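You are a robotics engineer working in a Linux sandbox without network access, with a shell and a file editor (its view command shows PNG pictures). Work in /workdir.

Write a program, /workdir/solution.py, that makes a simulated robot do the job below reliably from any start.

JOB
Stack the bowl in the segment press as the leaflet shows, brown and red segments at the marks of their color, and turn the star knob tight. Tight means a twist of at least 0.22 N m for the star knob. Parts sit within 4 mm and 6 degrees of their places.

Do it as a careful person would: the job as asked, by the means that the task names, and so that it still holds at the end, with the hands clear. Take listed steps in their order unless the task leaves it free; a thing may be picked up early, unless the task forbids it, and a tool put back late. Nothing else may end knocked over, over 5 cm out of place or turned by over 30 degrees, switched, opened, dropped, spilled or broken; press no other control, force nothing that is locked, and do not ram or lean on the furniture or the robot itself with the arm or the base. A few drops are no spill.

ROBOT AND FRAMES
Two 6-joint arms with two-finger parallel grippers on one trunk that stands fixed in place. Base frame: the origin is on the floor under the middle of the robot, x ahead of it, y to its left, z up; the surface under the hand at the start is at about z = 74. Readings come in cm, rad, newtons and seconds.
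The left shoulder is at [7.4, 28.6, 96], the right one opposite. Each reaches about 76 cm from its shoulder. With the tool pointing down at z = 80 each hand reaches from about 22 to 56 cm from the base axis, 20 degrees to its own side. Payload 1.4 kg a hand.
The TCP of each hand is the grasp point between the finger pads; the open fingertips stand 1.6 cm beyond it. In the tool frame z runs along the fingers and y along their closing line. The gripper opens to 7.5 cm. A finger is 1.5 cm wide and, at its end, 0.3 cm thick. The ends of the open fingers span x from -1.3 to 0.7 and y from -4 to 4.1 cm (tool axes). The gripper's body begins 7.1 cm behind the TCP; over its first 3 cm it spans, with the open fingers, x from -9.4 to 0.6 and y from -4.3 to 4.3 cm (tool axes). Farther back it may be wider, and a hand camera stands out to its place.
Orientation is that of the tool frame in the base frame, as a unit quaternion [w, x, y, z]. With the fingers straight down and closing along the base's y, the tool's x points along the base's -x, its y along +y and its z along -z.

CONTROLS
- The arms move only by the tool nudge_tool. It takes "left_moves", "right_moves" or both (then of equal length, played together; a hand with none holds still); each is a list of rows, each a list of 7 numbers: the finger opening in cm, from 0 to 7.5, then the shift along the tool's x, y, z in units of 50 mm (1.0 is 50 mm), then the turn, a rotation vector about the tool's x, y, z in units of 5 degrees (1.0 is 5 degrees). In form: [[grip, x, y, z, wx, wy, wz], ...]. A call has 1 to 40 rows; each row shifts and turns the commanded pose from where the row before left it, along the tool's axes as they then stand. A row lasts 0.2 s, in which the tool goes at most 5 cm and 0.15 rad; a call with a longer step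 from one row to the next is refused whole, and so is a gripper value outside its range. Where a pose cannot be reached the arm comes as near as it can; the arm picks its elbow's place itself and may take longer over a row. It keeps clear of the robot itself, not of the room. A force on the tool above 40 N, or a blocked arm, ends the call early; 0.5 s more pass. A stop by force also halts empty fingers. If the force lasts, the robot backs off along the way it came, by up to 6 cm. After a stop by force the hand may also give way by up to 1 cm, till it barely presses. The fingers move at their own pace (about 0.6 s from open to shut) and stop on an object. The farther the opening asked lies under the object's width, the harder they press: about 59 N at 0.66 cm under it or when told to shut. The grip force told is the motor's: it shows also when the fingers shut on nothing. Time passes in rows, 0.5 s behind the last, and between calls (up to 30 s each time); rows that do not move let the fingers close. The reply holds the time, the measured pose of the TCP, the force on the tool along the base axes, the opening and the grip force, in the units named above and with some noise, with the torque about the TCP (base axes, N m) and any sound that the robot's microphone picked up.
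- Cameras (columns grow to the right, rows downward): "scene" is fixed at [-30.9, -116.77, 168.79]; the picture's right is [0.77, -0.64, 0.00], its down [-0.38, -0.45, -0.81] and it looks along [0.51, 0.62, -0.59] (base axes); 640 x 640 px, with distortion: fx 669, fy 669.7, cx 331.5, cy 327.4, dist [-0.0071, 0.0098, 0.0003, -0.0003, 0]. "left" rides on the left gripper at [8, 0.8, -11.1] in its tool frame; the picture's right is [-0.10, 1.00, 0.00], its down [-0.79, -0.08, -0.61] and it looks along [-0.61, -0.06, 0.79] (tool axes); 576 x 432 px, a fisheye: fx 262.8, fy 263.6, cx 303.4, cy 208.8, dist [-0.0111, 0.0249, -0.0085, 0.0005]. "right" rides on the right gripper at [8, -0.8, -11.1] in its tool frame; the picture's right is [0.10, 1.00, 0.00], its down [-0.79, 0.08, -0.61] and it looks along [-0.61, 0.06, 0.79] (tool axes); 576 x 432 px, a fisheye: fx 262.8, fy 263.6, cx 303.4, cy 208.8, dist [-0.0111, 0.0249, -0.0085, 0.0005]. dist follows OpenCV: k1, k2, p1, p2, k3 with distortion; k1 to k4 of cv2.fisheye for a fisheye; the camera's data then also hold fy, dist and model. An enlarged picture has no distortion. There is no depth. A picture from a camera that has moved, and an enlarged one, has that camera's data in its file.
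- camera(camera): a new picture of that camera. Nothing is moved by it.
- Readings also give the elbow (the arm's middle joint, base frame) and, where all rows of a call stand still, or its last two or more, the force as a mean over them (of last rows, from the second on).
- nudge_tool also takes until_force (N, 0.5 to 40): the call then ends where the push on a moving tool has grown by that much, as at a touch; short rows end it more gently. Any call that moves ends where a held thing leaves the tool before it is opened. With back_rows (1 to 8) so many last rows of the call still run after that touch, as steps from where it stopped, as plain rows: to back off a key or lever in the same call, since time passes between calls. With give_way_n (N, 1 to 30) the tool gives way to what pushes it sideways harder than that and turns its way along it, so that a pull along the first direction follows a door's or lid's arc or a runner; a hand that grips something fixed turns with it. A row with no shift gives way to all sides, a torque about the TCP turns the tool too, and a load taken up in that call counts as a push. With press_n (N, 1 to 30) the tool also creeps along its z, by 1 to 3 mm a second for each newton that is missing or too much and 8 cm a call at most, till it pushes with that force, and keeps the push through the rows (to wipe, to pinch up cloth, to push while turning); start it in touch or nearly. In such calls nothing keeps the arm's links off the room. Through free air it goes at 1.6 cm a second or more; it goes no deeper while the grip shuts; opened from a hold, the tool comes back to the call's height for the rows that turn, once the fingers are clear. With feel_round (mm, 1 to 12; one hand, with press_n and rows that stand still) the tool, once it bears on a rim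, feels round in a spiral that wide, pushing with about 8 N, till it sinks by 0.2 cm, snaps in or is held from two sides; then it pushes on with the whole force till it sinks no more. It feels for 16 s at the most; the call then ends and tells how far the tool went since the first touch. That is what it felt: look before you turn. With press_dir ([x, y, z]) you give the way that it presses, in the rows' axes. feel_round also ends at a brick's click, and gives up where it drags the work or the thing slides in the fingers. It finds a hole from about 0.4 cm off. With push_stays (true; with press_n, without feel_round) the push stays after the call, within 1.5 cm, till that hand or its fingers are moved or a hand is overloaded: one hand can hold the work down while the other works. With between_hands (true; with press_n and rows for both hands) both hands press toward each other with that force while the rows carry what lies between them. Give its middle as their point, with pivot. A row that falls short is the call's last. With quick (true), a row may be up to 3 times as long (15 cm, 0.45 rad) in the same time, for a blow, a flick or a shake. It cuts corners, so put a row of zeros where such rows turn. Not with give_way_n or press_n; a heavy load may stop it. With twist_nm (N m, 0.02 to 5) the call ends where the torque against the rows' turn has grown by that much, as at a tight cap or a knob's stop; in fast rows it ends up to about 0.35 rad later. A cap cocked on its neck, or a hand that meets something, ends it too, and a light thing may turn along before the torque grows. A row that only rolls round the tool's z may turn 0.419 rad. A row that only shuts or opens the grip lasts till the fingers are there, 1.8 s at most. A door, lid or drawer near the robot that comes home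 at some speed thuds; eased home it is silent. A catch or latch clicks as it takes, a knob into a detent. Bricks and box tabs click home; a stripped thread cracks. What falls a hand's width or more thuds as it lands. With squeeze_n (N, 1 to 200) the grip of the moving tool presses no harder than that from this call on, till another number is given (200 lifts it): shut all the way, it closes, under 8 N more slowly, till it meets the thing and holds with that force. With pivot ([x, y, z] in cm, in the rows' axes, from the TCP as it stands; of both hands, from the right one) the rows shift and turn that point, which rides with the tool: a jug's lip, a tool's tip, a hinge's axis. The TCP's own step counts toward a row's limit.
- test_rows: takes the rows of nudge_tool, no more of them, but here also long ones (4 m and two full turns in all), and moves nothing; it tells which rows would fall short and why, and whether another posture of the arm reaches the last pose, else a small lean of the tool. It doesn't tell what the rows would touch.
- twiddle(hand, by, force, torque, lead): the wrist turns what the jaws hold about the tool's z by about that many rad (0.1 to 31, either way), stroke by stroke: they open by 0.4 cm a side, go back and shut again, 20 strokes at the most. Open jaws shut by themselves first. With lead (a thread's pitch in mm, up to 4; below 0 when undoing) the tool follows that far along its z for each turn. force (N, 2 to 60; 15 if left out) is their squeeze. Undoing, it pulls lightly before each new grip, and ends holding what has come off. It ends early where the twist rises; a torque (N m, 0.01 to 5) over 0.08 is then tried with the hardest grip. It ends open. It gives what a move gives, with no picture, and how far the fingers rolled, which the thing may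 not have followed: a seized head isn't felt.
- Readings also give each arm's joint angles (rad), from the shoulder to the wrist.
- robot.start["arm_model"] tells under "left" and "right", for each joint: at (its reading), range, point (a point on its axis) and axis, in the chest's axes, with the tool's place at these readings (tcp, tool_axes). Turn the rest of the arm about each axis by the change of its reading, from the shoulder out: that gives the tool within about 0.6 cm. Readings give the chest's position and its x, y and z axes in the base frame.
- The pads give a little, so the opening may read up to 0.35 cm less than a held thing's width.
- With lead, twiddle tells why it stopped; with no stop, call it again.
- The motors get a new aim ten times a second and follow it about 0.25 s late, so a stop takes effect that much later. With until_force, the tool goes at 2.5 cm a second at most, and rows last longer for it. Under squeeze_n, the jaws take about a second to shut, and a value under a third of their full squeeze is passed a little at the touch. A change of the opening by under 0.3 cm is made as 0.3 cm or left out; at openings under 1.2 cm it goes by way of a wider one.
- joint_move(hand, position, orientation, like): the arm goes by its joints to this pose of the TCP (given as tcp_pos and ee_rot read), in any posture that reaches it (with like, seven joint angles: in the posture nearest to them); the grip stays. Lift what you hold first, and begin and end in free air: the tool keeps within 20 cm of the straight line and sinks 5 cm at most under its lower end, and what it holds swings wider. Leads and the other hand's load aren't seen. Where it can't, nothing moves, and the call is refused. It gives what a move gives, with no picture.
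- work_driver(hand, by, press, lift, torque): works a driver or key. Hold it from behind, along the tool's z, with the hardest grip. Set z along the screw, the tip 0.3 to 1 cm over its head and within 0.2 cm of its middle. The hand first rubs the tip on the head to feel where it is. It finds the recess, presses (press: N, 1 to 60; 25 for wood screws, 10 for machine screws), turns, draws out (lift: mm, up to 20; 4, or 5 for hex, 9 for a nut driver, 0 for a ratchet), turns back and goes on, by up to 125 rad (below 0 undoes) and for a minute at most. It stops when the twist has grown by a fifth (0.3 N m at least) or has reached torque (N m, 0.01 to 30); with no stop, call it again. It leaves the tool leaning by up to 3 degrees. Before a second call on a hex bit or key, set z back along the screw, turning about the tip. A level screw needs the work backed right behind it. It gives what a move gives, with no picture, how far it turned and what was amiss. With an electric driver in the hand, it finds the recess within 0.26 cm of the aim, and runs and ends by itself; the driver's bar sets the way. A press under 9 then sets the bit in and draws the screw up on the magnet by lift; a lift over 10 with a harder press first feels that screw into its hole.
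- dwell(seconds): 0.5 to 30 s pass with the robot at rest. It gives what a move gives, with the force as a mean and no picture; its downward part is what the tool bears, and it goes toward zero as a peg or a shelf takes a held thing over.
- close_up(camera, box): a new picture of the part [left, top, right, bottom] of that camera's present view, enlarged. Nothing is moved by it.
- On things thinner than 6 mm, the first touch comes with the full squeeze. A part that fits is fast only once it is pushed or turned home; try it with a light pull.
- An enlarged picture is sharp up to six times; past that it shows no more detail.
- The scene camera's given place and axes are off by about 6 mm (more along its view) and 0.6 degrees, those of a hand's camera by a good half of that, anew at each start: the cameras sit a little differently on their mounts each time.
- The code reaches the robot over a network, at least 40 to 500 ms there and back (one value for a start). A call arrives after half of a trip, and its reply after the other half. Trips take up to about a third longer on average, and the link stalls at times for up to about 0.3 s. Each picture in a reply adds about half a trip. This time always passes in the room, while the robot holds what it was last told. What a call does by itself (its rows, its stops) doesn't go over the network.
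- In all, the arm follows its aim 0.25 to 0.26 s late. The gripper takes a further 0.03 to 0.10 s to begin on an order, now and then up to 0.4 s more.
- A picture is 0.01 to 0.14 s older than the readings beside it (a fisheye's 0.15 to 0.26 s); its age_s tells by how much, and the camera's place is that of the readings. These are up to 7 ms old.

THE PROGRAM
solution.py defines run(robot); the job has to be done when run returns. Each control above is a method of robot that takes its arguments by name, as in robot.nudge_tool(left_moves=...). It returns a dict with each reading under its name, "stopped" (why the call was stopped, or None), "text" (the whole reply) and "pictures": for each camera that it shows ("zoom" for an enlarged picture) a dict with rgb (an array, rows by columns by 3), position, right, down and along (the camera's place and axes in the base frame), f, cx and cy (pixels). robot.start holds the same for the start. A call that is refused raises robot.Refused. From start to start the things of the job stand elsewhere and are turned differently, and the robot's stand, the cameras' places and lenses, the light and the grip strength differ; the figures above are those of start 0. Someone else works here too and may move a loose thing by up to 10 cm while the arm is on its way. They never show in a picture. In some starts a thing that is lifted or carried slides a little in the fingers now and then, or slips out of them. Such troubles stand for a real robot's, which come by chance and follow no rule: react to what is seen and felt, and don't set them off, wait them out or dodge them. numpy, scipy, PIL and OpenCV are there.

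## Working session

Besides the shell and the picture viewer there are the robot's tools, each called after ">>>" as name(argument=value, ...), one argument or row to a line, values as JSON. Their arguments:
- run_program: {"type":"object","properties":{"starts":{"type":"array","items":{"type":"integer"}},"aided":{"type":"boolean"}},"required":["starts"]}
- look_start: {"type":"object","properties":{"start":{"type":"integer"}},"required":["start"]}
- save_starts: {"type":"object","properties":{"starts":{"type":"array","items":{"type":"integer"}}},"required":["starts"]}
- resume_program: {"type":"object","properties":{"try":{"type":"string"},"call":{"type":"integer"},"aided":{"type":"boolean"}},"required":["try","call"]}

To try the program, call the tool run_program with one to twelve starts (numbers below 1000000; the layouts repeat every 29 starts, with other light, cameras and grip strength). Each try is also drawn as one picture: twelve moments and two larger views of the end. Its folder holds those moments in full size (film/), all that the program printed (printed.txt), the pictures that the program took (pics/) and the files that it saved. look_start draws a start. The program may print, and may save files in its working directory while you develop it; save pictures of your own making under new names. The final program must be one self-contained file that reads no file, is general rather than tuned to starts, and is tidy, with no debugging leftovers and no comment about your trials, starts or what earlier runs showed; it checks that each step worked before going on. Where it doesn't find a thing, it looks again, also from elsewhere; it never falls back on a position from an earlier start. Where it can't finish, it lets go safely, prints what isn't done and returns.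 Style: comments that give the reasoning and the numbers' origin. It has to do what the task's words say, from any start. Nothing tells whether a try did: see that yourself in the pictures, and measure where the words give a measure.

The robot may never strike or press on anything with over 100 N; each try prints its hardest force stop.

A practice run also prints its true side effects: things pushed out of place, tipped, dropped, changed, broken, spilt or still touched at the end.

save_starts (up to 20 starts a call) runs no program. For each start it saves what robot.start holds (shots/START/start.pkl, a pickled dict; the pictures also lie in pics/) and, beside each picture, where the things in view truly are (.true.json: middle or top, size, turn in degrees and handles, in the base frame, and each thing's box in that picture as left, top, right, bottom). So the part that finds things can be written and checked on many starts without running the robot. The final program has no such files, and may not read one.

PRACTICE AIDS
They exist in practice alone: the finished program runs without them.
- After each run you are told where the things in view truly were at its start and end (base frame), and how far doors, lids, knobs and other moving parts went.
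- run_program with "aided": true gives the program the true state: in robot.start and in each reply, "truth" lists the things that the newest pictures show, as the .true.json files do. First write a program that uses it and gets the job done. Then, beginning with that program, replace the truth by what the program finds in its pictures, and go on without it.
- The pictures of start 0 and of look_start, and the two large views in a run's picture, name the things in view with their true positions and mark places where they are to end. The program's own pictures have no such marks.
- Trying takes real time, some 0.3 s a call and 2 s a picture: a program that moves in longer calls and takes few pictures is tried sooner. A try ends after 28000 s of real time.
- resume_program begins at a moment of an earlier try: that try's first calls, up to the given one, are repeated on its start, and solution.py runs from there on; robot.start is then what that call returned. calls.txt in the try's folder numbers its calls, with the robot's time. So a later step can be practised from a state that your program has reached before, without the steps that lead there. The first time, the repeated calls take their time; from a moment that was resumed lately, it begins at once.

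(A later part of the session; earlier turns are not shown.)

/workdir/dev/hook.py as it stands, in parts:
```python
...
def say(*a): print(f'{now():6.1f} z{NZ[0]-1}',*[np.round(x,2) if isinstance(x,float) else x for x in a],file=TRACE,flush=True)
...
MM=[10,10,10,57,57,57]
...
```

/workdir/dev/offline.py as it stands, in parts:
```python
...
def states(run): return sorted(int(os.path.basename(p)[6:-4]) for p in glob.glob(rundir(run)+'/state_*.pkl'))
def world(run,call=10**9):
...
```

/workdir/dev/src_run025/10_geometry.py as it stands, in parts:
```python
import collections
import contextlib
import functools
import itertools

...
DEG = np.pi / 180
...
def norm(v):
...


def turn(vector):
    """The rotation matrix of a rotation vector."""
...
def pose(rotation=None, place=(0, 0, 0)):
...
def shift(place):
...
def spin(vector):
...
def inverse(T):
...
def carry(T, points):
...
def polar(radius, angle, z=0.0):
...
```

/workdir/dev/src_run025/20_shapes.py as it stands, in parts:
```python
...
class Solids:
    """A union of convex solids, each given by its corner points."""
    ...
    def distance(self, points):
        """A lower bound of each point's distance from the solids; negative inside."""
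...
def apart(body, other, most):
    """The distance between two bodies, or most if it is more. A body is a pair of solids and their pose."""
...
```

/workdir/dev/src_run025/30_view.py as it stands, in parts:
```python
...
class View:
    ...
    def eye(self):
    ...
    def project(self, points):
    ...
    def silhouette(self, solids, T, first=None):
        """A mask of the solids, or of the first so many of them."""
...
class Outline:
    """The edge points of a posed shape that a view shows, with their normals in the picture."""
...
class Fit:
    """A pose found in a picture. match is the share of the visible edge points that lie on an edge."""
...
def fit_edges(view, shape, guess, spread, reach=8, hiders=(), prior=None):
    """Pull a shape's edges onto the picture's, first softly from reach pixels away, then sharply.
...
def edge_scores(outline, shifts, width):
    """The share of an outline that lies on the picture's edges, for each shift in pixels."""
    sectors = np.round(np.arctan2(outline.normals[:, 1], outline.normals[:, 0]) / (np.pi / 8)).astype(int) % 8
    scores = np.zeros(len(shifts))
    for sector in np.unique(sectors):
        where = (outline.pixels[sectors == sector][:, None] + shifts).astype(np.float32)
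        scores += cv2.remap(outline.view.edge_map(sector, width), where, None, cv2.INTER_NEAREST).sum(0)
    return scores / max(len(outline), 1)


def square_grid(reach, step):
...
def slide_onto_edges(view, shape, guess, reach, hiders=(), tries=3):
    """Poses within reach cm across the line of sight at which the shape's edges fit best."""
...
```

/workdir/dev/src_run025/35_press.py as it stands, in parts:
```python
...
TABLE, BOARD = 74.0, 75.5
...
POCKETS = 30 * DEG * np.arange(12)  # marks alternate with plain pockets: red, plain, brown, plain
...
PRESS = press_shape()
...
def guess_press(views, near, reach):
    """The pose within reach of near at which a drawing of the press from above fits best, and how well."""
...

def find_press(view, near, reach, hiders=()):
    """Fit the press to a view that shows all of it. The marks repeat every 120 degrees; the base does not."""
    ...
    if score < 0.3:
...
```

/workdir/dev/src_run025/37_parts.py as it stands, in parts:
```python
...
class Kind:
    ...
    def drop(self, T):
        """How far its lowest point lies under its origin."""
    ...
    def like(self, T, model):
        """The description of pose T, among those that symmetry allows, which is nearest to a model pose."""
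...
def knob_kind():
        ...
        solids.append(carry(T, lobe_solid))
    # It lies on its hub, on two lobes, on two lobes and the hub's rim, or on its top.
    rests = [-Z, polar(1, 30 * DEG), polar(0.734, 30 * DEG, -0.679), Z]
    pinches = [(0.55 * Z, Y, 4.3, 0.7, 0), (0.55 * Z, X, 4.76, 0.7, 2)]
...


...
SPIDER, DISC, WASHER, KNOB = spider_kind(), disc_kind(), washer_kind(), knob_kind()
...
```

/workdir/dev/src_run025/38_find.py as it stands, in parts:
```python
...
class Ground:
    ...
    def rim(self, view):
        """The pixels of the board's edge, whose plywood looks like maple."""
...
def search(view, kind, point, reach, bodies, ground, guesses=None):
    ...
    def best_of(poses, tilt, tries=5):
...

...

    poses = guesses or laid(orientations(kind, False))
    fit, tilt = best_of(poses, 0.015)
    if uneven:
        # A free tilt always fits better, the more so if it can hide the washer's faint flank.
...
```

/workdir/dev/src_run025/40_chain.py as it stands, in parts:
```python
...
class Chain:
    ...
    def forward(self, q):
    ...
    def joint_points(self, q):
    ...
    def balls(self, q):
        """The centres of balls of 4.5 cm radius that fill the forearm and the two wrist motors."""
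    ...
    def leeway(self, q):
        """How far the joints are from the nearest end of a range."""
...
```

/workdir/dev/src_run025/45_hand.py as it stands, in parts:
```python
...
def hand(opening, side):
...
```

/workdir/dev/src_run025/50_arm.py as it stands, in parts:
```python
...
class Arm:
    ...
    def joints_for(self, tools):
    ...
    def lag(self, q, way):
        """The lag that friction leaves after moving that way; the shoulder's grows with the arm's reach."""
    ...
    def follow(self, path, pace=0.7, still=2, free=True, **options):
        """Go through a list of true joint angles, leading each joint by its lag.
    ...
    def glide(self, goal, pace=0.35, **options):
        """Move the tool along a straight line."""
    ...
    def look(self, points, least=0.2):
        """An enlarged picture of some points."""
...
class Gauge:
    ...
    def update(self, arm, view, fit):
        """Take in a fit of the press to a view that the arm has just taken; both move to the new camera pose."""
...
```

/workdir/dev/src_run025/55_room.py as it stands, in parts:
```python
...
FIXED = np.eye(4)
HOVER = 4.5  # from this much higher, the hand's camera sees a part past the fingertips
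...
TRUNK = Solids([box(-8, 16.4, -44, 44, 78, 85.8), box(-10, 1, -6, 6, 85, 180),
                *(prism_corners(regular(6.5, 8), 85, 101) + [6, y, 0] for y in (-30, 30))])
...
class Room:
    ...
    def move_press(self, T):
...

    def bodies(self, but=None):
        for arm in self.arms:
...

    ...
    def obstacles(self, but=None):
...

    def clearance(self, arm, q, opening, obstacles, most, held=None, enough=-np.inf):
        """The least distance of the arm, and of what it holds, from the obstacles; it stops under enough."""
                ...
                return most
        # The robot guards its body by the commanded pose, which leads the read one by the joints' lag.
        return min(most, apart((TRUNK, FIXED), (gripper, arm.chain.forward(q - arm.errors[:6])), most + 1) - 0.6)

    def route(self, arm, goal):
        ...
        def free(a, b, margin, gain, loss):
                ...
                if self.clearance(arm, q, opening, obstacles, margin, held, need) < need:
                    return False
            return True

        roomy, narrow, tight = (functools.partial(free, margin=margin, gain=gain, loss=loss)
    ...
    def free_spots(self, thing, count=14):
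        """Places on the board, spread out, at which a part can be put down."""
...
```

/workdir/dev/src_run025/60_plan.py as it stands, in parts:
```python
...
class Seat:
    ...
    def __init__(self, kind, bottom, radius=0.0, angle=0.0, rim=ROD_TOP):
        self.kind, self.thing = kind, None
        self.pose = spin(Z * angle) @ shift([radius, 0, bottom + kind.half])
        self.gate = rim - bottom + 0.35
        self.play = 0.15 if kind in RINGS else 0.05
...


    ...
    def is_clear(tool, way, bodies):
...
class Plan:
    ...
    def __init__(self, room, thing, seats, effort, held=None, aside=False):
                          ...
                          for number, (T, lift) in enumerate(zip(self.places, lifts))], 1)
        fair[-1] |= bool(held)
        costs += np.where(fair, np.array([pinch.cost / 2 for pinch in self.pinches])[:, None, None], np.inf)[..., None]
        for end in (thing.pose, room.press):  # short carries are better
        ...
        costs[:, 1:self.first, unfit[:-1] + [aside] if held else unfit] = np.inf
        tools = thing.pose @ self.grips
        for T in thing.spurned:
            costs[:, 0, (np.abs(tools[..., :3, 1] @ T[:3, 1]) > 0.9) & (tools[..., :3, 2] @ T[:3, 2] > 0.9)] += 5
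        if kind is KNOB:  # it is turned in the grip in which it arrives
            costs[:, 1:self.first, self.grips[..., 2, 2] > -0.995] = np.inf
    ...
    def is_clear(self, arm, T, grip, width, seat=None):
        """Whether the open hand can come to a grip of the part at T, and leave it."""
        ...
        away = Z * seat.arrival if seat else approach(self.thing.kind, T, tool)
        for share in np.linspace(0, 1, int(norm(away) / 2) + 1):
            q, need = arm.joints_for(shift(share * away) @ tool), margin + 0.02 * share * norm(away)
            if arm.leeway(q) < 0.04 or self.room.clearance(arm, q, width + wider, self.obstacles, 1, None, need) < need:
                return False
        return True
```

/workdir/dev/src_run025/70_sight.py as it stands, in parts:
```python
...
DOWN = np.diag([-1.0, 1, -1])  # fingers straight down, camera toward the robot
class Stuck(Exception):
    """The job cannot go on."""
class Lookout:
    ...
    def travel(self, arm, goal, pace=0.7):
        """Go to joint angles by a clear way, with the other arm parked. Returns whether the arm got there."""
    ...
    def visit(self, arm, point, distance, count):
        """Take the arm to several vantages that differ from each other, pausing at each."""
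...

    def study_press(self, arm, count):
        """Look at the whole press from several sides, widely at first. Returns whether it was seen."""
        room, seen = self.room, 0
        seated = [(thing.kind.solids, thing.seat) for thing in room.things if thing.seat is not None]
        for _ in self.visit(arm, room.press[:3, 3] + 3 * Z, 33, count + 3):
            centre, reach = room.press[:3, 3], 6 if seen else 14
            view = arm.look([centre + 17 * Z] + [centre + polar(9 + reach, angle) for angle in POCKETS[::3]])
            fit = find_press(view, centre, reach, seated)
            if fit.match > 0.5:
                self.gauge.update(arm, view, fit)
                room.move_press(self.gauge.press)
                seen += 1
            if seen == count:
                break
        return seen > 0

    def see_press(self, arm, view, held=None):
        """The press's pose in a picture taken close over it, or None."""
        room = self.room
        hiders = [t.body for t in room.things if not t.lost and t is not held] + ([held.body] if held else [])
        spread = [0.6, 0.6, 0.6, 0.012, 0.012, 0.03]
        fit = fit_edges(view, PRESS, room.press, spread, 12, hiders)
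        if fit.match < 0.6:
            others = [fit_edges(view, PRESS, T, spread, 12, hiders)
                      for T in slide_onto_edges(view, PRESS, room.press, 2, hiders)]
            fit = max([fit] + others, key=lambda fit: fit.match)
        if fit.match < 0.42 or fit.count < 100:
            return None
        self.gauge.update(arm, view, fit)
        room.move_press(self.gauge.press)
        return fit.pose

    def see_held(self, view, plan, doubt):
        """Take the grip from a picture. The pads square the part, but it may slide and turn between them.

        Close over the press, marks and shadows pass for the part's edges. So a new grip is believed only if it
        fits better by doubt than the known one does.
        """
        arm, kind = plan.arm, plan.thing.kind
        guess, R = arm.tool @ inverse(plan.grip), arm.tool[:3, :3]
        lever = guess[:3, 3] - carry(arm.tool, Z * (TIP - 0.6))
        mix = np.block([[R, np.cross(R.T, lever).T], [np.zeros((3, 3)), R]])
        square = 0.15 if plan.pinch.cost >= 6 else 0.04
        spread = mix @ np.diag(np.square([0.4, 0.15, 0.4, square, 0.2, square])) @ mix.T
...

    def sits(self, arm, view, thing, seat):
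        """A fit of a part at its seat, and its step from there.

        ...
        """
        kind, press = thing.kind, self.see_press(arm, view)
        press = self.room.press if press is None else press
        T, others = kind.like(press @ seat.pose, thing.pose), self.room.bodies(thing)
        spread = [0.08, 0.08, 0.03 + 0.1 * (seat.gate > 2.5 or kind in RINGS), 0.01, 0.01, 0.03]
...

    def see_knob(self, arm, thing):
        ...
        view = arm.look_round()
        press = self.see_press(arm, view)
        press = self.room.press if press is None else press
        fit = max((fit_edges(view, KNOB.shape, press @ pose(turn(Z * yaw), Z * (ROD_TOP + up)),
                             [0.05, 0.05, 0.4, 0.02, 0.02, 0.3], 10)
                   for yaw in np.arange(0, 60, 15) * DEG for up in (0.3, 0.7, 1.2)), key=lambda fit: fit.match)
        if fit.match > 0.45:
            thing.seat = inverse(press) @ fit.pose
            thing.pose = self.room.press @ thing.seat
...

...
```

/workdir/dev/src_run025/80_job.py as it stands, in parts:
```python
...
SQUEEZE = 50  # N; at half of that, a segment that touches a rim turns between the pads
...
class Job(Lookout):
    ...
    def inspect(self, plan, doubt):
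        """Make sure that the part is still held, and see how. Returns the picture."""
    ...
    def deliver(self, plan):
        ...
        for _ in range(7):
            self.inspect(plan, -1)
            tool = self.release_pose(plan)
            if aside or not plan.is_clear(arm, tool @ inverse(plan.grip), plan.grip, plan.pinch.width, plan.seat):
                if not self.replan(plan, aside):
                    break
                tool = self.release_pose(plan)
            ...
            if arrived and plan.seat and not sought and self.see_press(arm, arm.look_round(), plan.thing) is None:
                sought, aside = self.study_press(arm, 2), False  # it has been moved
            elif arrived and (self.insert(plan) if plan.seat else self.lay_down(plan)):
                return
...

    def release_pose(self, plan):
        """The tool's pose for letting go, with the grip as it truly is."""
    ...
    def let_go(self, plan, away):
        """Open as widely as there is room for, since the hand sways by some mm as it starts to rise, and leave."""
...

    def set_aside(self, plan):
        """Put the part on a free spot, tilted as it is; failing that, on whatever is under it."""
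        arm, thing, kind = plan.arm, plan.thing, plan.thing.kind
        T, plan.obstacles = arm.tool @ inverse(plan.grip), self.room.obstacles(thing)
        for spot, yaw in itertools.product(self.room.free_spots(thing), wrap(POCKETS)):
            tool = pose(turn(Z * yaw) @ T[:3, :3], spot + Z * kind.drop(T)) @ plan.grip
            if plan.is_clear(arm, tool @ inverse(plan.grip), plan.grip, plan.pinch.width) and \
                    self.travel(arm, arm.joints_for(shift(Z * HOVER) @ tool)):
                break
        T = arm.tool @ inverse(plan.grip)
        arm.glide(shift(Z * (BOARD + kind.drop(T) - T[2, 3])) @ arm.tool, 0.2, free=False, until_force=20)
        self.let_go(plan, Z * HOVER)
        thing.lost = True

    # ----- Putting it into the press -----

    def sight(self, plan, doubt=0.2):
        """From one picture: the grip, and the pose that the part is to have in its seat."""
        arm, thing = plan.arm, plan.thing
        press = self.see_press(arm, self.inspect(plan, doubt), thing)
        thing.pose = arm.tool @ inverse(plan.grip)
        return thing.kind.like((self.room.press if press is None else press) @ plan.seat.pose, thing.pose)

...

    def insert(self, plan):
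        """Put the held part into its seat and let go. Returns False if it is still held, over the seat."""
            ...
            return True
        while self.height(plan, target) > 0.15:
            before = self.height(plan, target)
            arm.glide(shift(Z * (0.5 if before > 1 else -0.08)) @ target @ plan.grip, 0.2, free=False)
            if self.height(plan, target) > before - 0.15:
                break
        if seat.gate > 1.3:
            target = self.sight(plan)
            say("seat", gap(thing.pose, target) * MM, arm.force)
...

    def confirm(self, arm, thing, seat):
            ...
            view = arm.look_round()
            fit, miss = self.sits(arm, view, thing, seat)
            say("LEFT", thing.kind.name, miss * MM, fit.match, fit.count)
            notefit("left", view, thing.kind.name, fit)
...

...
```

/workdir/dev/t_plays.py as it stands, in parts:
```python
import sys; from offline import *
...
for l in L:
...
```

```bash
cd /workdir/dev; python3 show.py 25_82 4 300 fit 364 371 373 380 >/dev/null 2>&1; cp /tmp/a.png /tmp/b.png; python3 show.py 25_66 4 300 raw 375 376 377 378; python3 -c "
from PIL import Image
a,b=Image.open('/tmp/a.png'),Image.open('/tmp/b.png'); c=Image.new('RGB',(max(a.width,b.width),a.height+b.height)); c.paste(b,(0,0)); c.paste(a,(0,b.height)); c.save('/tmp/a.png'); print(c.size)"
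python3 - <<'E'
from offline import *
np.set_printoptions(suppress=True,linewidth=200,precision=2)
L=runlog('25_61'); job=world('25_61',320); room=job.room; arm=job.arms[0]
for l in L:
    if l['what']=='play' and 640<l['t']<700 and l['stopped']:
        q=l['aims'][-1]; T=arm.chain.forward(q); g=hand(2.3,'left'); o=job.arms[1]
        print(l['t'],T[:3,3],q,'trunk',round(apart((TRUNK,FIXED),(g,T),20),2),'balls',TRUNK.distance(arm.chain.balls(q)).round(1),'other',round(apart((hand(3,'right'),o.chain.forward(o.aim)),(g,T),30),1))
print(arm.chain.joint_points(q)); print(T)
E
grep -vE ' (step|gate|stall|down) ' ../runs/025_start61/trace.txt | awk '$1>=729 && $1<=900' | grep -v '!!' | cut -c1-150
```

```text
(1200, 600)
645.1 [ 25.05 -14.81  80.55] [ 1.25  1.    1.04  1.08  1.56 -1.35] trunk 0.3 balls [12.6 14.1 15.6 17.2 16.2 13.3 11.7 11.4] other 18.0
651.1 [ 24.63 -14.87  80.35] [ 1.26  1.01  1.03  1.09  1.55 -1.37] trunk 0.17 balls [12.4 13.9 15.4 16.9 15.9 13.  11.4 11.3] other 18.2
675.2 [ 24.25 -15.53  80.23] [ 1.27  1.03  0.98  1.11  1.55 -1.4 ] trunk 0.05 balls [12.3 13.7 15.2 16.6 15.2 12.4 11.2 11.1] other 18.1
683.4 [ 25.34 -15.37  80.37] [ 1.27  1.04  0.98  1.1   1.6  -1.37] trunk -0.3 balls [12.4 13.9 15.4 16.8 15.3 12.6 11.2 11.1] other 18.0
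687.7 [ 25.14 -13.83  80.61] [ 1.26  1.04  0.98  1.17  1.61 -1.38] trunk -0.12 balls [12.5 13.9 15.4 16.9 15.4 12.7 10.9 11.2] other 18.2
[[  6.    30.01  91.9 ]
 [  6.6   28.11  95.99]
 [ 13.46   6.43 109.42]
 [ 20.92 -17.12 104.38]
 [ 22.02 -20.58  96.81]
 [ 20.92 -16.62  93.46]]
[[  0.88   0.47   0.03  25.14]
 [  0.47  -0.88   0.05 -13.83]
 [  0.05  -0.03  -1.    80.61]
 [  0.     0.     0.     1.  ]]
 793.4 z173    held 0.91 114 [-0.  -0.   0.  -0.1 -0.1  0. ] open 2.3
 793.4 z173 REPLAN True
 793.4 z173   -> left -> [34.8 -4.9] t0 effort 1 lean 0
 804.7 z175    refit TARGET maple segment [34.9 -5.  76.6] 0.96 [ 2.7  2.6 -0.5 -0.2  0.7  0.1]
 804.7 z175 PLAN [call 465] maple segment [34.2  3.8 76.5] t1 lean 1 pinch 0 left -> seat 30 effort 0 lean 0 cost 10 cpu 59 wall 1002
 813.2 z176    refit TARGET maple segment [34.2  3.8 76.5] 0.95 [ 0.5 -0.9 -1.4  0.2 -0.7  0.1]
 813.2 z176    level left -2.38 -2.35
 825.3 z177    held 0.85 106 [ 0.4  0.1  2.2 -0.1  0.1  0.9] open 2.3
 894.6 z202 LEFT maple segment [-0.3  0.4 -0.  -0.1  0.2 -0.3] 0.88 103
 894.6 z202 PLAN [call 532] maple segment [27.   1.9 76.5] t1 lean 1 pinch 0 right -> seat -150 effort 0 lean 0 cost 10 cpu 62 wall 1128
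```

View /tmp/a.png

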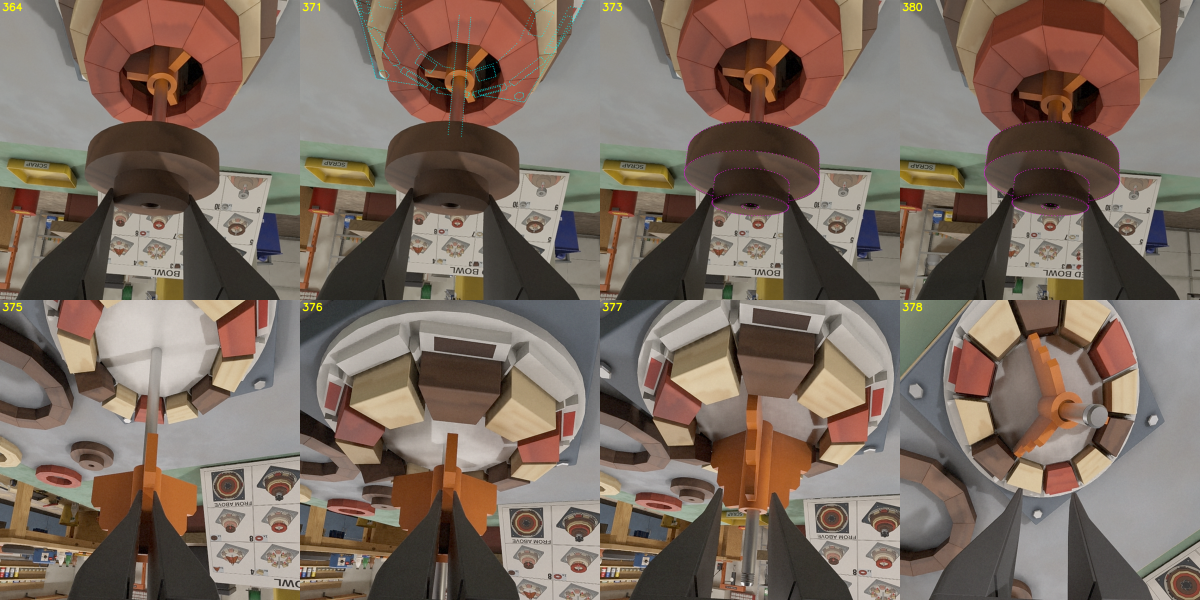

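```bash
cd /workdir/dev; sed -n '/^class Solids/,$p' src/20_shapes.py; sed -n '/^def stability/,/^def orient/p' src/38_find.py; cat src/45_hand.py
```

```text
class Solids:
    """A union of convex solids, each given by its corner points."""

    def __init__(self, corners):
        self.corners = [np.asarray(c, float) for c in corners]
        planes = [np.unique(ConvexHull(c).equations.round(4), axis=0) for c in self.corners]
        most = max(len(p) for p in planes)
        self.planes = np.array([np.vstack([p, np.repeat(p[:1], most - len(p), 0)]) for p in planes])
        self.points = np.vstack(self.corners)
        self.low, self.high = self.points.min(0), self.points.max(0)
        self.middle = (self.low + self.high) / 2
        self.radius = float(np.linalg.norm(self.points - self.middle, axis=1).max())

    def skin(self):
        """Points along the edges and across the faces, closer together on small things."""
        spacing, points = np.clip(self.radius / 11, 0.55, 8), [self.points]
        for corners in self.corners:
            for a, b in {tuple(sorted(pair)) for face in ConvexHull(corners).simplices
                         for pair in zip(face, np.roll(face, 1))}:
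                points.append(np.linspace(corners[a], corners[b], int(norm(corners[a] - corners[b]) / spacing) + 2))
        points = np.vstack(points)
        return points[np.unique(np.round(points / (0.5 * spacing)), axis=0, return_index=True)[1]]

    def distance(self, points):
        """A lower bound of each point's distance from the solids; negative inside."""
        return (self.planes[:, :, :3] @ points.T + self.planes[:, :, 3:]).max(1).min(0)

    def hides(self, points, eye, grown=-0.03):
        """Which points are hidden from the eye. Shrunk a little, a solid spares its own edges."""
        at_point = self.planes[:, :, :3] @ points.T + self.planes[:, :, 3:] - grown
        at_eye = (self.planes[:, :, :3] @ eye + self.planes[:, :, 3] - grown)[:, :, None]
        slope = at_eye - at_point
        cut = -at_point / np.where(np.abs(slope) < 1e-9, 1e-9, slope)
        enter = np.where(slope <= -1e-9, cut, 0).max(1)
        leave = np.where(slope > -1e-9, cut, 1).min(1)
        return (enter < leave).any(0)


def apart(body, other, most):
    """The distance between two bodies, or most if it is more. A body is a pair of solids and their pose."""
    (a, A), (b, B) = body, other
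    T = inverse(A) @ B
    if norm(np.maximum(np.abs(carry(T, b.middle) - a.middle) - (a.high - a.middle), 0)) < b.radius + most:
        for solids, points in ((a, carry(T, b.skin)), (b, carry(inverse(T), a.skin))):
            points = points[((points > solids.low - most) & (points < solids.high + most)).all(1)]
            most = min(most, solids.distance(points).min()) if len(points) and most > 0 else most
    return most


class Shape:
    """Edges are (start, end, one face's normal, the other's, round); a round one shows only as an outline."""

    def __init__(self, edges, solids, spacing=0.2):
        rows = []
        for a, b, n1, n2, is_round in edges:
            count = max(1, round(norm(b - a) / spacing))
            for t in (np.arange(count) + 0.5) / count:
                rows.append(np.r_[a + t * (b - a), unit(b - a), unit(n1), unit(n2), is_round])
        rows = np.array(rows)
        self.points, self.along, self.n1, self.n2 = (rows[:, i:i + 3] for i in (0, 3, 6, 9))
        self.round = rows[:, 12] > 0
        self.solids = Solids(solids)
        self.corners = self.solids.points
        self.radius = float(np.linalg.norm(self.corners, axis=1).max())

    def visible(self, eye):
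        """The numbers of the edge points that the eye sees, and which of them lie on the outline."""
        sight = unit(eye - self.points)
        front1, front2 = (sight * self.n1).sum(1) > 0, (sight * self.n2).sum(1) > 0
        outline = front1 != front2
        index = np.flatnonzero(np.where(self.round, outline, front1 | front2))
        index = index[~self.solids.hides(self.points[index], eye)]
        return index, outline[index]


def prism_corners(polygon, low, high):
    return np.array([[x, y, z] for z in (low, high) for x, y in polygon])


def box(x0, x1, y0, y1, low, high):
    return prism_corners(rectangle(x0, x1, y0, y1), low, high)


def prism_edges(polygon, low, high):
    """The edges of a counter-clockwise polygon drawn out along z."""
    p = np.c_[polygon, np.zeros(len(polygon))]
    sides = unit(np.cross(np.roll(p, -1, 0) - p, Z))
    edges = []
    for i, a in enumerate(p):
        b = p[(i + 1) % len(p)]
        edges += [(a + low * Z, b + low * Z, sides[i], -Z, False), (a + high * Z, b + high * Z, sides[i], Z, False),
                  (a + low * Z, a + high * Z, sides[i], sides[i - 1], sides[i] @ sides[i - 1] > np.cos(25 * DEG))]
    return edges


def regular(radius, sides=24, phase=0.0):
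    return [polar(radius, phase + 2 * np.pi * i / sides)[:2] for i in range(sides)]


def rectangle(x0, x1, y0, y1):
    return [(x0, y0), (x1, y0), (x1, y1), (x0, y1)]


def painted(polygon, z, facing=Z):
    """The border of a mark or a hole on a level face."""
    p = np.c_[polygon, np.full(len(polygon), z)]
    return [(a, b, facing, facing, False) for a, b in zip(p, np.roll(p, -1, 0))]


def placed(T, edges):
    R = T[:3, :3]
    return [(carry(T, a), carry(T, b), R @ n1, R @ n2, r) for a, b, n1, n2, r in edges]


def stability(kind, T, ground, bodies):
    """Up to 1, how well a pose could last: the part is borne, propped if it leans, and not inside another."""
    corners = carry(T, kind.solids.points)
    from_bodies = min([apart((kind.solids, T), body, 3) for body in bodies], default=3)
    air = min((corners[:, 2] - ground.level(corners)).min(), from_bodies)
    # Leaning on the board's edge, its middle is beside the board.
    propped = from_bodies < 0.5 or -0.33 < ground.outside(T[:3, 3]) / kind.radius < 1.2
    lean = 0 if propped else kind.nearest_rest(T)[1]
    return np.interp(air, [0.7, 2.0], [1, 0.55]) * np.interp(lean, [0.08, 0.25], [1, 0.72]) * \
        np.interp(from_bodies, [-1.0, -0.4], [0.75, 1])


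def rate(view, kind, fit, others, ground):
    """A fit's score from 0 to 1: its edges match, it has its colour, and that colour ends with it."""
    silhouette = view.silhouette(kind.solids, fit.pose)
    mask, rim = ground.colour(view, kind.colour)
    judged = (view.blind == 0) & ~others & ~rim
    inside = (cv2.erode(silhouette, np.ones((3, 3))) > 0) & judged
    if inside.sum() <= 0.3 * silhouette.sum() or not fit.count:
        return 0.0
    fill, whole = min(1.0, 0.1 + mask[inside].mean()), 1 - 0.4 * (others | (view.blind > 0))[silhouette > 0].mean()
    if kind is WASHER:  # it mirrors its surroundings, and seen edge-on it is like any corner of the board
        plain = (view.mask("grey") | view.mask("green"))[inside].mean()
        facing = abs(unit(view.eye - fit.pose[:3, 3]) @ fit.pose[:3, 2])
        return whole * fit.match * min(1, 0.2 + plain) * min(1, 0.85 + 0.3 * fill) * min(1, 0.55 + 1.3 * facing)
    band = (band_round(silhouette, max(2, int(0.4 * view.scale(fit.pose[:3, 3])))) > 0) & judged
    spill = (mask & band).sum() / max(band.sum(), 1)
    return whole * (0.3 + 0.7 * fit.match) * fill * (1 - (0.3 if kind is KNOB else 0.6) * spill)


def orientations(kind, leaning, rests=None):
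# ---------------------------------------------------------------------------------------------
# The gripper in its tool frame, from the data sheet and from pictures of it.
# ---------------------------------------------------------------------------------------------
TIP = 1.6
FINGER_FRONT = 0.62
# Sections of a finger: z, x of its back edge, and its inner and outer face's distance from the pad.
FINGER = [(TIP, -0.47, 0.0, 0.28), (0.2, -1.74, 0.01, 0.52), (-1.15, -2.97, 0.09, 0.75), (-4.05, -5.6, 0.1, 1.96),
          (-5.5, -9.4, 0.1, 2.45), (-7.1, -9.4, 0.1, 2.45)]


def finger_solids(opening):
    return [np.array([[x, side * (opening / 2 + y), z] for z, back, inner, outer in pair
                      for x in (back, FINGER_FRONT) for y in (inner, outer)])
            for side in (-1, 1) for pair in (FINGER[0:3:2], FINGER[2:4], FINGER[3:6:2], FINGER[4:6])]


def finger_outline(opening):
    """The lines along which the hand's camera sees the fingers against the background."""
    line = [(-4.83, 0.22, -3.2), (-1.74, 0.01, 0.2), (-0.47, 0.01, TIP), (0.61, 0.01, TIP), (0.61, 0.278, TIP),
            (0.63, 0.754, -1.15), (0.63, 1.96, -4.05)]
    lines = [(np.array(line) + Y * opening / 2) * [1, side, 1] for side in (-1, 1)]
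    edges = [(a, b, X, X, False) for points in lines for a, b in zip(points, points[1:])]
    return Shape(edges, [box(-9, 0, -4, 4, -10, -8)], spacing=0.1)


@functools.lru_cache(maxsize=None)
def hand_solids(tenths, side):
    """Fingers at an opening in mm, the body, the camera on its stalk, the roll motor and a socket."""
    camera = np.array([8, 0.8 if side == "left" else -0.8, -11.1])
    cube = box(-1.3, 1.3, -1.3, 1.3, -1.4, 1.3) @ turn(Y * 142 * DEG).T + camera
    stalk = [end + corner for end in ([-2, 0, -12.6], camera + [0.4, 0, -0.6])
             for corner in box(0, 0.1, -0.7, 0.7, -0.7, 0.7)]
    return Solids(finger_solids(tenths / 10) + [
        box(-9.5, 0.7, -4.4, 4.4, -9.4, -6.5), cube, stalk,
        prism_corners(regular(3.3, 8), -21, -9.4) - 4.4 * X, box(-9.5, -7, -2, 2, -12, -9.4)])


def hand(opening, side):
    return hand_solids(int(round(10 * np.clip(opening, 0, 7.5))), side)
```

```bash
cd /workdir/dev; python3 t_plays.py 25_66 1480 1495 | cut -c1-170; python3 - <<'E'
from offline import *
np.set_printoptions(suppress=True,linewidth=200,precision=2)
L=runlog('25_66'); c=[s for s in states('25_66') if s<960][-1]; job=world('25_66',c); room=job.room
l=[l for l in L if l['what']=='view' and l['zoom']==376][0]; T=l['tool']; print(T)
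g=hand(.55,l['side'])
for i,c in enumerate(g.corners):
    s=Solids([c]); print(i,[round(apart(b,(s,T),5),1) for b in [(PRESS.solids,room.press),(room.ground.solids,room.ground.pose)]],round(min(apart(t.body,(s,T),5) for t in room.things if t.kind is not SPIDER),1),end=' | ')
E
grep PLAN ../runs/025_start66/trace.txt | grep spider | cut -c1-150; sed -n '/^def spider/,/^$/p' src/37_parts.py; grep -h 'PLAN.*spider' ../runs/02[25]_*/trace.txt | grep seat | awk '{for(i=1;i<=NF;i++) if($i=="pinch") printf "p%s:%s ",$(i+1),$(i-1)}'
```

```text
1482.8 r 12 tcp [ 44.8 -19.   94.6] q [0.45 0.23 1.8  0.69 2.15 0.82] lag [ -5.  36. -52.  44.  -9.  14.] F [-7.15 -3.98 -3.33] 0.55  
1484.3 r 4 tcp [ 44.8 -19.   94.2] q [0.45 0.24 1.8  0.69 2.15 0.82] lag [ -3.  38. -45.  35.  -6.  13.] F [-6.1  -3.21 -1.56] 0.55  
1488.9 r 17 tcp [ 44.8 -19.   84.9] q [0.45 0.38 2.03 0.31 2.16 0.81] lag [ -7.  75.  16. -68.  28.   4.] F [-6.37  1.06 16.94] 0.55  
1490.2 r 3 tcp [ 44.8 -19.   84.9] q [0.45 0.38 2.03 0.3  2.16 0.81] lag [ -7.  75.  15. -65.  27.  27.] F [-5.12  2.23 17.22] 0.55  
1491.8 r 1 tcp [ 44.5 -19.3  82.6] q [0.45 0.43 2.06 0.24 2.16 0.82] lag [ -6.  26. -13.  -7.  22.  15.] F [-1.54  1.63  6.08] 3.14  
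1494.1 r 8 tcp [ 44.3 -19.6  86.8] q [0.45 0.33 2.   0.4  2.16 0.82] lag [  1. -16. -47.  43.  22.  16.] F [ 0.09 -0.48 -5.1 ] 3.14  
[[ -0.64   0.51   0.58  44.78]
 [  0.37   0.86  -0.35 -18.99]
 [ -0.67  -0.    -0.74  84.9 ]
 [  0.     0.     0.     1.  ]]
0 [np.float64(1.5), 5] 3.0 | 1 [np.float64(1.4), 5] 3.6 | 2 [np.float64(1.4), 5] 5 | 3 [np.float64(2.0), 5] 5 | 4 [np.float64(1.3), 5] 3.0 | 5 [np.float64(1.3), 5] 3.6 | 6 [np.float64(1.3), 5] 5 | 7 [np.float64(1.9), 5] 5 | 8 [np.float64(2.9), 5] 5 | 9 [5, 5] 5 | 10 [5, 5] 5 | 11 [np.float64(4.6), 5] 5 | 12 [5, 5] 5 | 1411.6 z350 PLAN [call 895] spider [ 74.1 -20.3  79.1] t0 lean 45 pinch 1 right -> seat 60 effort 0 lean 45 cost 24 cpu 96 wall 1902
1537.7 z381 PLAN [call 969] spider [ 47.5 -20.8  82.5] t0 lean 5 pinch 2 right -> seat 60 effort 0 lean 5 cost 17 cpu 103 wall 2054
def spider_kind():
    """A hub with three fins, whose chamfered steps lie 1 mm inside the three rings."""
    low, profile, steps = -3.55, [(1.0, -3.55)], []
    for radius, top in ((5.1, -0.83), (4.0, 1.1), (3.0, 3.05)):
        corners = [(radius, low), (radius, top - 0.54), (radius - 0.32, top)]
        profile, steps, low = profile + corners, steps + [[(0, low), *corners, (0, top)]], top
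    hub, solids = cylinder(1.13, -3.55, 3.55, 16)
    edges = [e for e in hub if e[1][2] > 0] + painted(regular(0.55, 12), 3.55)
    fin = [e for e in prism_edges(profile + [(1.0, low)], -0.31, 0.31) if max(e[0][0], e[1][0]) > 1.1]
    for angle in np.arange(3) * 120 * DEG:
        T = spin(Z * angle) @ spin(X * 90 * DEG)
        edges += placed(T, fin)
        solids += [carry(T, prism_corners(step, -0.31, 0.31)) for step in steps]
    pinches = [((r, 0, z), Y, 0.62, 0.6, cost) for r, z, cost in ((2.4, 1.2, 0), (2.9, -0.2, 0), (3.8, -1.6, 2))]
    lying = polar(np.cos(15 * DEG), 60 * DEG, np.sin(15 * DEG))
    return Kind("spider", "orange", Shape(edges, solids), 3, False, [-Z, lying], pinches, 15, 2)

p1:29 p1:45 p1:30 p1:45 p1:25 p1:45 p1:15 p1:20 p1:30 p1:35 p1:30 p1:45 p2:5 p1:30 p1:25 p1:40 p1:10 p1:10 p1:10 p1:25 p1:45 p1:25 p1:45 p1:10 p1:15 p1:25 
```

```bash
cd /workdir/dev; head -22 src/10_geometry.py; sed -n '/^class Kind/,/^def seg/p' src/37_parts.py | head -50; python3 - <<'E'
import re
def sub(p,a,b,n=1):
    p='src/'+p; s=open(p).read(); assert s.count(a)>=1,(p,a); open(p,'w').write(s.replace(a,b) if n==0 else s.replace(a,b,n))
# shapes
sub('20_shapes.py','''        return index, outline[index]
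''','''        return index, outline[index]

    def joined(self, others):
        """This shape together with others, each given with its pose in this one's frame."""
        whole, parts = copy.copy(self), [(self, np.eye(4))] + others
        whole.points = np.vstack([carry(T, shape.points) for shape, T in parts])
        for name in ("along", "n1", "n2"):
            setattr(whole, name, np.vstack([getattr(shape, name) @ T[:3, :3].T for shape, T in parts]))
        whole.round = np.concatenate([shape.round for shape, _ in parts])
        whole.solids = Solids([carry(T, corners) for shape, T in parts for corners in shape.solids.corners])
        return whole
''')
sub('10_geometry.py','import contextlib\n','import contextlib\nimport copy\n')
sub('30_view.py','''    """The share of an outline that lies on the picture's edges, for each shift in pixels."""
    sectors = np.round(np.arctan2(outline.normals[:, 1], outline.normals[:, 0]) / (np.pi / 8)).astype(int) % 8
    scores = np.zeros(len(shifts))
    for sector in np.unique(sectors):
        where = (outline.pixels[sectors == sector][:, None] + shifts).astype(np.float32)
        scores +=''','''    """The share of an outline that lies on the picture's edges, for each shift in pixels (of all or each point)."""
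    sectors = np.round(np.arctan2(outline.normals[:, 1], outline.normals[:, 0]) / (np.pi / 8)).astype(int) % 8
    pixels = (outline.pixels[:, None] + shifts).astype(np.float32)
    scores = np.zeros(pixels.shape[1])
    for sector in np.unique(sectors):
        where = pixels[sectors == sector]
        scores +=''')
s=open('src/35_press.py').read(); i=s.index('def find_press')
open('src/35_press.py','w').write(s[:i]+'''def find_press(view, near, reach):
    """Fit the empty press to a view that shows all of it. The marks repeat every 120 degrees; the base does not."""
    score, guess = guess_press([view], near, reach)
    if score < 0.3:
        return Fit(None)
    loose = [3, 3, 3, 0.1, 0.1, 0.1]
    rough = fit_edges(view, PRESS, guess, loose, 24).pose
    fits = [fit_edges(view, PRESS, rough @ spin(Z * third * 120 * DEG), loose, 8) for third in range(3)]
    return max(fits, key=lambda fit: fit.match)


def follow_press(view, stack, T, reach):
    """Fit the press with the parts in it, if it has been shoved from T by up to reach and turned by up to 24 degrees."""
    steps, ranked = np.pad(square_grid(reach, 0.4), [(0, 0), (0, 1)]), []
    for yaw in np.arange(-24, 25, 4) * DEG:
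        outline = Outline(view, stack, T @ spin(Z * yaw), most=260)
        scores = edge_scores(outline, view.project(outline.points[:, None] + steps) - outline.pixels[:, None], 5)
        ranked.append((scores.max(), shift(steps[scores.argmax()]) @ T @ spin(Z * yaw)))
    fits = [fit_edges(view, stack, start, [1, 1, 0.6, 0.015, 0.015, 0.08], 12)
            for _, start in sorted(ranked, key=lambda entry: -entry[0])[:3]]
    return max(fits, key=lambda fit: fit.match)
''')
# knob rest
sub('37_parts.py','''    # It lies on its hub, on two lobes, on two lobes and the hub's rim, or on its top.
    rests = [-Z, polar(1, 30 * DEG), polar(0.734, 30 * DEG, -0.679), Z]''','''    # It lies on its hub, on two lobes, on two lobes and the hub's rim, on its top, or on one lobe and the rim.
    rests = [-Z, polar(1, 30 * DEG), polar(0.734, 30 * DEG, -0.679), Z, polar(0.673, 0, -0.74)]''')
sub('38_find.py','''    fit, tilt = best_of(poses, 0.015)
''','''    fit, tilt = best_of(poses, 0.05, 9) if kind is KNOB else best_of(poses, 0.015)  # the knob rolls on its hub's rim
''')
# room
sub('55_room.py','''    def bodies(self, but=None):''','''    def stack(self):
        """The press and the parts that are fixed in it, as one shape."""
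        return PRESS.joined([(t.kind.shape, t.seat) for t in self.things if t.seat is not None and t.kind is not KNOB])

    def bodies(self, but=None):''')
sub('55_room.py','''most, held=None, enough=-np.inf):''','''most, held=None, enough=-np.inf, guard=0.6):''')
sub('55_room.py','''        # The robot guards its body by the commanded pose, which leads the read one by the joints' lag.
        return min(most, apart((TRUNK, FIXED), (gripper, arm.chain.forward(q - arm.errors[:6])), most + 1) - 0.6)''','''        # The robot keeps the commanded pose 0.6 cm from its body, and that pose leads the read one by the joints' lag.
        return min(most, apart((TRUNK, FIXED), (gripper, arm.chain.forward(q - arm.errors[:6])), most + 2) - guard)''')
# plan
sub('60_plan.py','''        self.kind, self.thing = kind, None
''','''        self.kind, self.thing = kind, None
        self.spurned = []  # the tool's poses in attempts that failed
''')
sub('60_plan.py','''        fair[-1] |= bool(held)
''','''        if kind in (SPIDER, DISC, WASHER):  # a leaning hand cocks them on the rod, and its camera misses the press
            costs[:, 1:self.first] *= 4
        fair[-1] |= bool(held)
''')
sub('60_plan.py','''        tools = thing.pose @ self.grips
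        for T in thing.spurned:
            costs[:, 0, (np.abs(tools[..., :3, 1] @ T[:3, 1]) > 0.9) & (tools[..., :3, 2] @ T[:3, 2] > 0.9)] += 5
''','''        for place, spurned in enumerate([thing.spurned] + [seat.spurned for seat in seats]):
            tools = self.places[place] @ self.grips
            for T in spurned:
                alike = tools[..., :3, 1] @ T[:3, 1]
                costs[:, place, ((alike if place else np.abs(alike)) > 0.9) & (tools[..., :3, 2] @ T[:3, 2] > 0.9)] += 5
''')
sub('60_plan.py','''        for share in np.linspace(0, 1, int(norm(away) / 2) + 1):
            q, need = arm.joints_for(shift(share * away) @ tool), margin + 0.02 * share * norm(away)
            if arm.leeway(q) < 0.04 or self.room.clearance(arm, q, width + wider, self.obstacles, 1, None, need) < need:
''','''        guard = 1.6 if seat and self.effort < 2 else 0.6  # feeling for a seat takes room
        for share in np.linspace(0, 1, int(norm(away) / 2) + 1):
            q, need = arm.joints_for(shift(share * away) @ tool), margin + 0.02 * share * norm(away)
            if arm.leeway(q) < 0.04 or \\
                    self.room.clearance(arm, q, width + wider, self.obstacles, 1, None, need, guard) < need:
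''')
# sight
s=open('src/70_sight.py').read(); i=s.index('    def study_press'); j=s.index('    def see_held')
open('src/70_sight.py','w').write(s[:i]+'''    def study_press(self, arm, count):
        """Look at the whole press from several sides, widely at first. Returns whether it was seen."""
        room, seen = self.room, 0
        for _ in self.visit(arm, room.press[:3, 3] + 3 * Z, 33, count + 3):
            centre, reach = room.press[:3, 3], 6 if seen else 14
            view = arm.look([centre + 17 * Z] + [centre + polar(9 + reach, angle) for angle in POCKETS[::3]])
            if arm.load:
                view.blind |= view.silhouette(arm.load.thing.kind.solids, arm.tool @ inverse(arm.load.grip))
            if any(thing.seat is not None for thing in room.things):
                fit = follow_press(view, room.stack(), room.press, reach)
            else:
                fit = find_press(view, centre, reach)
            if fit.match > 0.5:
                self.gauge.update(arm, view, fit)
                room.move_press(self.gauge.press)
                seen += 1
            if seen == count:
                break
        return seen > 0

    def seek_press(self):
        """Find the press again, which may have been moved; an empty hand sees more of it."""
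        arms = sorted(self.arms, key=lambda arm: (bool(arm.load), norm(arm.foot - self.room.press[:3, 3])))
        if not any(self.study_press(arm, 2) for arm in arms):
            raise Stuck("the press was lost from sight")

    def see_press(self, arm, view, held=None):
        """The press's pose in a picture taken close over it, or None.

        Its own edges are the surer guide. Where little of them shows, those of the parts in it are added.
        """
        room, spread = self.room, [0.6, 0.6, 0.6, 0.012, 0.012, 0.03]
        for stacked in (False, True):
            shape = room.stack() if stacked else PRESS
            hiders = [t.body for t in room.things if (t is held or not t.lost)
                      and not (stacked and t.seat is not None and t.kind is not KNOB)]
            fit = fit_edges(view, shape, room.press, spread, 12, hiders)
            if fit.match < 0.6 and fit.count:
                others = [fit_edges(view, shape, T, spread, 12, hiders)
                          for T in slide_onto_edges(view, shape, room.press, 2, hiders)]
                fit = max([fit] + others, key=lambda fit: fit.match)
            if fit.match > 0.45 and fit.count > 170:
                self.gauge.update(arm, view, fit)
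                room.move_press(self.gauge.press)
                return fit.pose
        return None

'''+s[j:])
sub('70_sight.py','square = 0.15 if plan.pinch.cost >= 6 else 0.04','square = 0.15 if plan.pinch.cost >= (2 if kind is KNOB else 6) else 0.04')
sub('70_sight.py','''    def sits(self, arm, view, thing, seat):''','''    def sits(self, view, press, thing, seat):''')
sub('70_sight.py','''        kind, press = thing.kind, self.see_press(arm, view)
        press = self.room.press if press is None else press
        T, others''','''        kind = thing.kind
        T, others''')
# job
sub('80_job.py','''            self.inspect(plan, -1)
            tool = self.release_pose(plan)
''','''            self.inspect(plan, -1)
            tool, plan.obstacles = self.release_pose(plan), self.room.obstacles(plan.thing)
            # A part that sits crooked between the pads will not stay so.
            aside |= bool(plan.seat) and abs(abs(plan.grip[2, 1]) - abs(plan.pinch.closing[2])) > 0.15
''')
sub('80_job.py','''                sought, aside = self.study_press(arm, 2), False  # it has been moved
''','''                sought, aside = True, False
                self.seek_press()
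''')
s=open('src/80_job.py').read(); i=s.index('    def set_aside'); j=s.index('    # ----- Putting it into the press')
open('src/80_job.py','w').write(s[:i]+'''    def set_aside(self, plan):
        """Put the part on a free spot, tilted as it is or with the fingers straight down; failing that, where it is.

        If the fingers reach beyond it, it is let go a little above the board.
        """
        arm, thing, kind, air = plan.arm, plan.thing, plan.thing.kind, 0
        plan.obstacles = self.room.obstacles(thing)
        for height, spot, R, yaw in itertools.product((0, 0.6, 1.5), self.room.free_spots(thing),
                                                      (arm.tool[:3, :3], DOWN), POCKETS):
            T = pose(turn(Z * yaw) @ R @ plan.grip[:3, :3].T, spot)
            T = shift(Z * (kind.drop(T) + height)) @ T
            if plan.is_clear(arm, T, plan.grip, plan.pinch.width) and \\
                    self.travel(arm, arm.joints_for(shift(Z * HOVER) @ T @ plan.grip)):
                air = height
                break
        T = arm.tool @ inverse(plan.grip)
        arm.glide(shift(Z * (BOARD + air + kind.drop(T) - T[2, 3])) @ arm.tool, 0.2, free=False, until_force=25)
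        thing.pose = arm.tool @ inverse(plan.grip)
        self.let_go(plan, Z * HOVER)
        thing.lost = True

'''+s[j:])
sub('80_job.py','''    def insert(self, plan):''','''    def sink(self, plan, target):
        """Lower the part from the rim into its seat, as far as it goes. Returns the seat's pose as last seen.

        Pushed from one side, a bore locks on the rod, and the arm would shove the loose press. So the steps are
        short at first, and once 3.5 cm of the rod guide the part, the grip is eased so that it can right itself.
        """
        arm, stalls = plan.arm, 0
        while stalls < 3 and self.height(plan, target) > 0.15:
            before = self.height(plan, target)
            depth = plan.seat.gate - before
            step = min(0.4 + 0.4 * depth, 2.2, before - 0.5) if before > 1 else before + 0.08
            arm.glide(shift(Z * (before - step)) @ target @ plan.grip, 0.2, free=False,
                      squeeze_n=15 if depth > 3.5 else SQUEEZE)
            if plan.seat.gate > 1.3:
                say("  sink", self.miss(plan, target) * MM, arm.force, arm.squeeze)
            if before - self.height(plan, target) < max(0.15, 0.3 * step):
                if before < 0.6:
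                    break
                arm.follow([arm.joints], free=False)  # takes the load off
                stalls, target = stalls + 1, self.sight(plan, 0.05)
        return target

    def insert(self, plan):''')
sub('80_job.py','''        else:
            return False
        if kind is KNOB:''','''        else:
            seat.spurned.append(arm.tool)
            return False
        if kind is KNOB:''')
s=open('src/80_job.py').read(); i=s.index('        while self.height(plan, target) > 0.15:\n            before = self.height(plan, target)\n            arm.glide(shift(Z * (0.5 if'); j=s.index('        if seat.gate > 1.3:\n            target = self.sight')
open('src/80_job.py','w').write(s[:i]+'        target = self.sink(plan, target)\n'+s[j:])
sub('80_job.py','''            fit, miss = self.sits(arm, view, thing, seat)
''','''            press = self.see_press(arm, view)
            if press is None:
                self.seek_press()
                thing.pose = thing.kind.like(self.room.press @ seat.pose, thing.pose)
                continue
            fit, miss = self.sits(view, press, thing, seat)
''')
E
python3 build.py hook.py
```

```text
import collections
import contextlib
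import functools
import itertools

import cv2
import numpy as np
from scipy.spatial import ConvexHull
from scipy.spatial.transform import Rotation

# ---------------------------------------------------------------------------------------------
# Rigid motions. Lengths are in cm, angles in rad, poses are 4 x 4 matrices.
# ---------------------------------------------------------------------------------------------
X, Y, Z = np.eye(3)
DEG = np.pi / 180


def unit(v):
    v = np.asarray(v, float)
    return v / np.maximum(np.linalg.norm(v, axis=-1, keepdims=True), 1e-12)


class Kind:
    """A sort of part.

    folds: how often it repeats in a turn about z (0 if it is round). flips: whether upside down is the same.
    rests: the ways it can lie, as the direction that then points down; it may be put down in the first stands.
    slack: by how many degrees it may be let go tilted and still fall into the intended rest.
    """

    def __init__(self, name, colour, shape, folds, flips, rests, pinches, slack=0, stands=1):
        self.name, self.colour, self.shape, self.folds, self.flips = name, colour, shape, folds, flips
        self.rests, self.slack, self.stands = unit(rests), slack, stands
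        self.pinches = [Pinch(tuple(point), tuple(closing), *rest) for point, closing, *rest in pinches]
        self.solids, self.radius = shape.solids, shape.radius
        self.half = float(shape.corners[:, 2].max())
        steps = folds or 24
        self.symmetries = np.array([spin(Z * 2 * np.pi * k / steps) @ spin(X * np.pi * flip)
                                    for flip in range(1 + flips) for k in range(steps)])

    def drop(self, T):
        """How far its lowest point lies under its origin."""
        return -float((self.shape.corners @ T[2, :3]).min())

    def lying(self, down, yaw):
        """The pose in which it lies on z = 0 with that direction down."""
        R = turn(Z * yaw) @ (turn(X * np.pi) if down[2] > 0.999 else turn_onto(down, -Z))
        return pose(R, Z * self.drop(R))

    def nearest_rest(self, T):
        """The rest that a pose is nearest to, as a direction of this very pose, and the angle to it."""
        down = -T[2, :3]
        rests = np.vstack([self.rests @ S[:3, :3].T for S in self.symmetries])
        best = rests[(rests @ down).argmax()]
        return best, float(np.arccos(min(best @ down, 1.0)))

    def like(self, T, model):
        """The description of pose T, among those that symmetry allows, which is nearest to a model pose."""
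        T = max((T @ S for S in self.symmetries), key=lambda pose_: np.trace(model[:3, :3].T @ pose_[:3, :3]))
        return T if self.folds else T @ spin(Z * yaw_of(inverse(T) @ model))


def cylinder(radius, low, high, sides=24):
    return prism_edges(regular(radius, sides), low, high), [prism_corners(regular(radius, sides), low, high)]


def segment_kind(wood):
2715 lines
```

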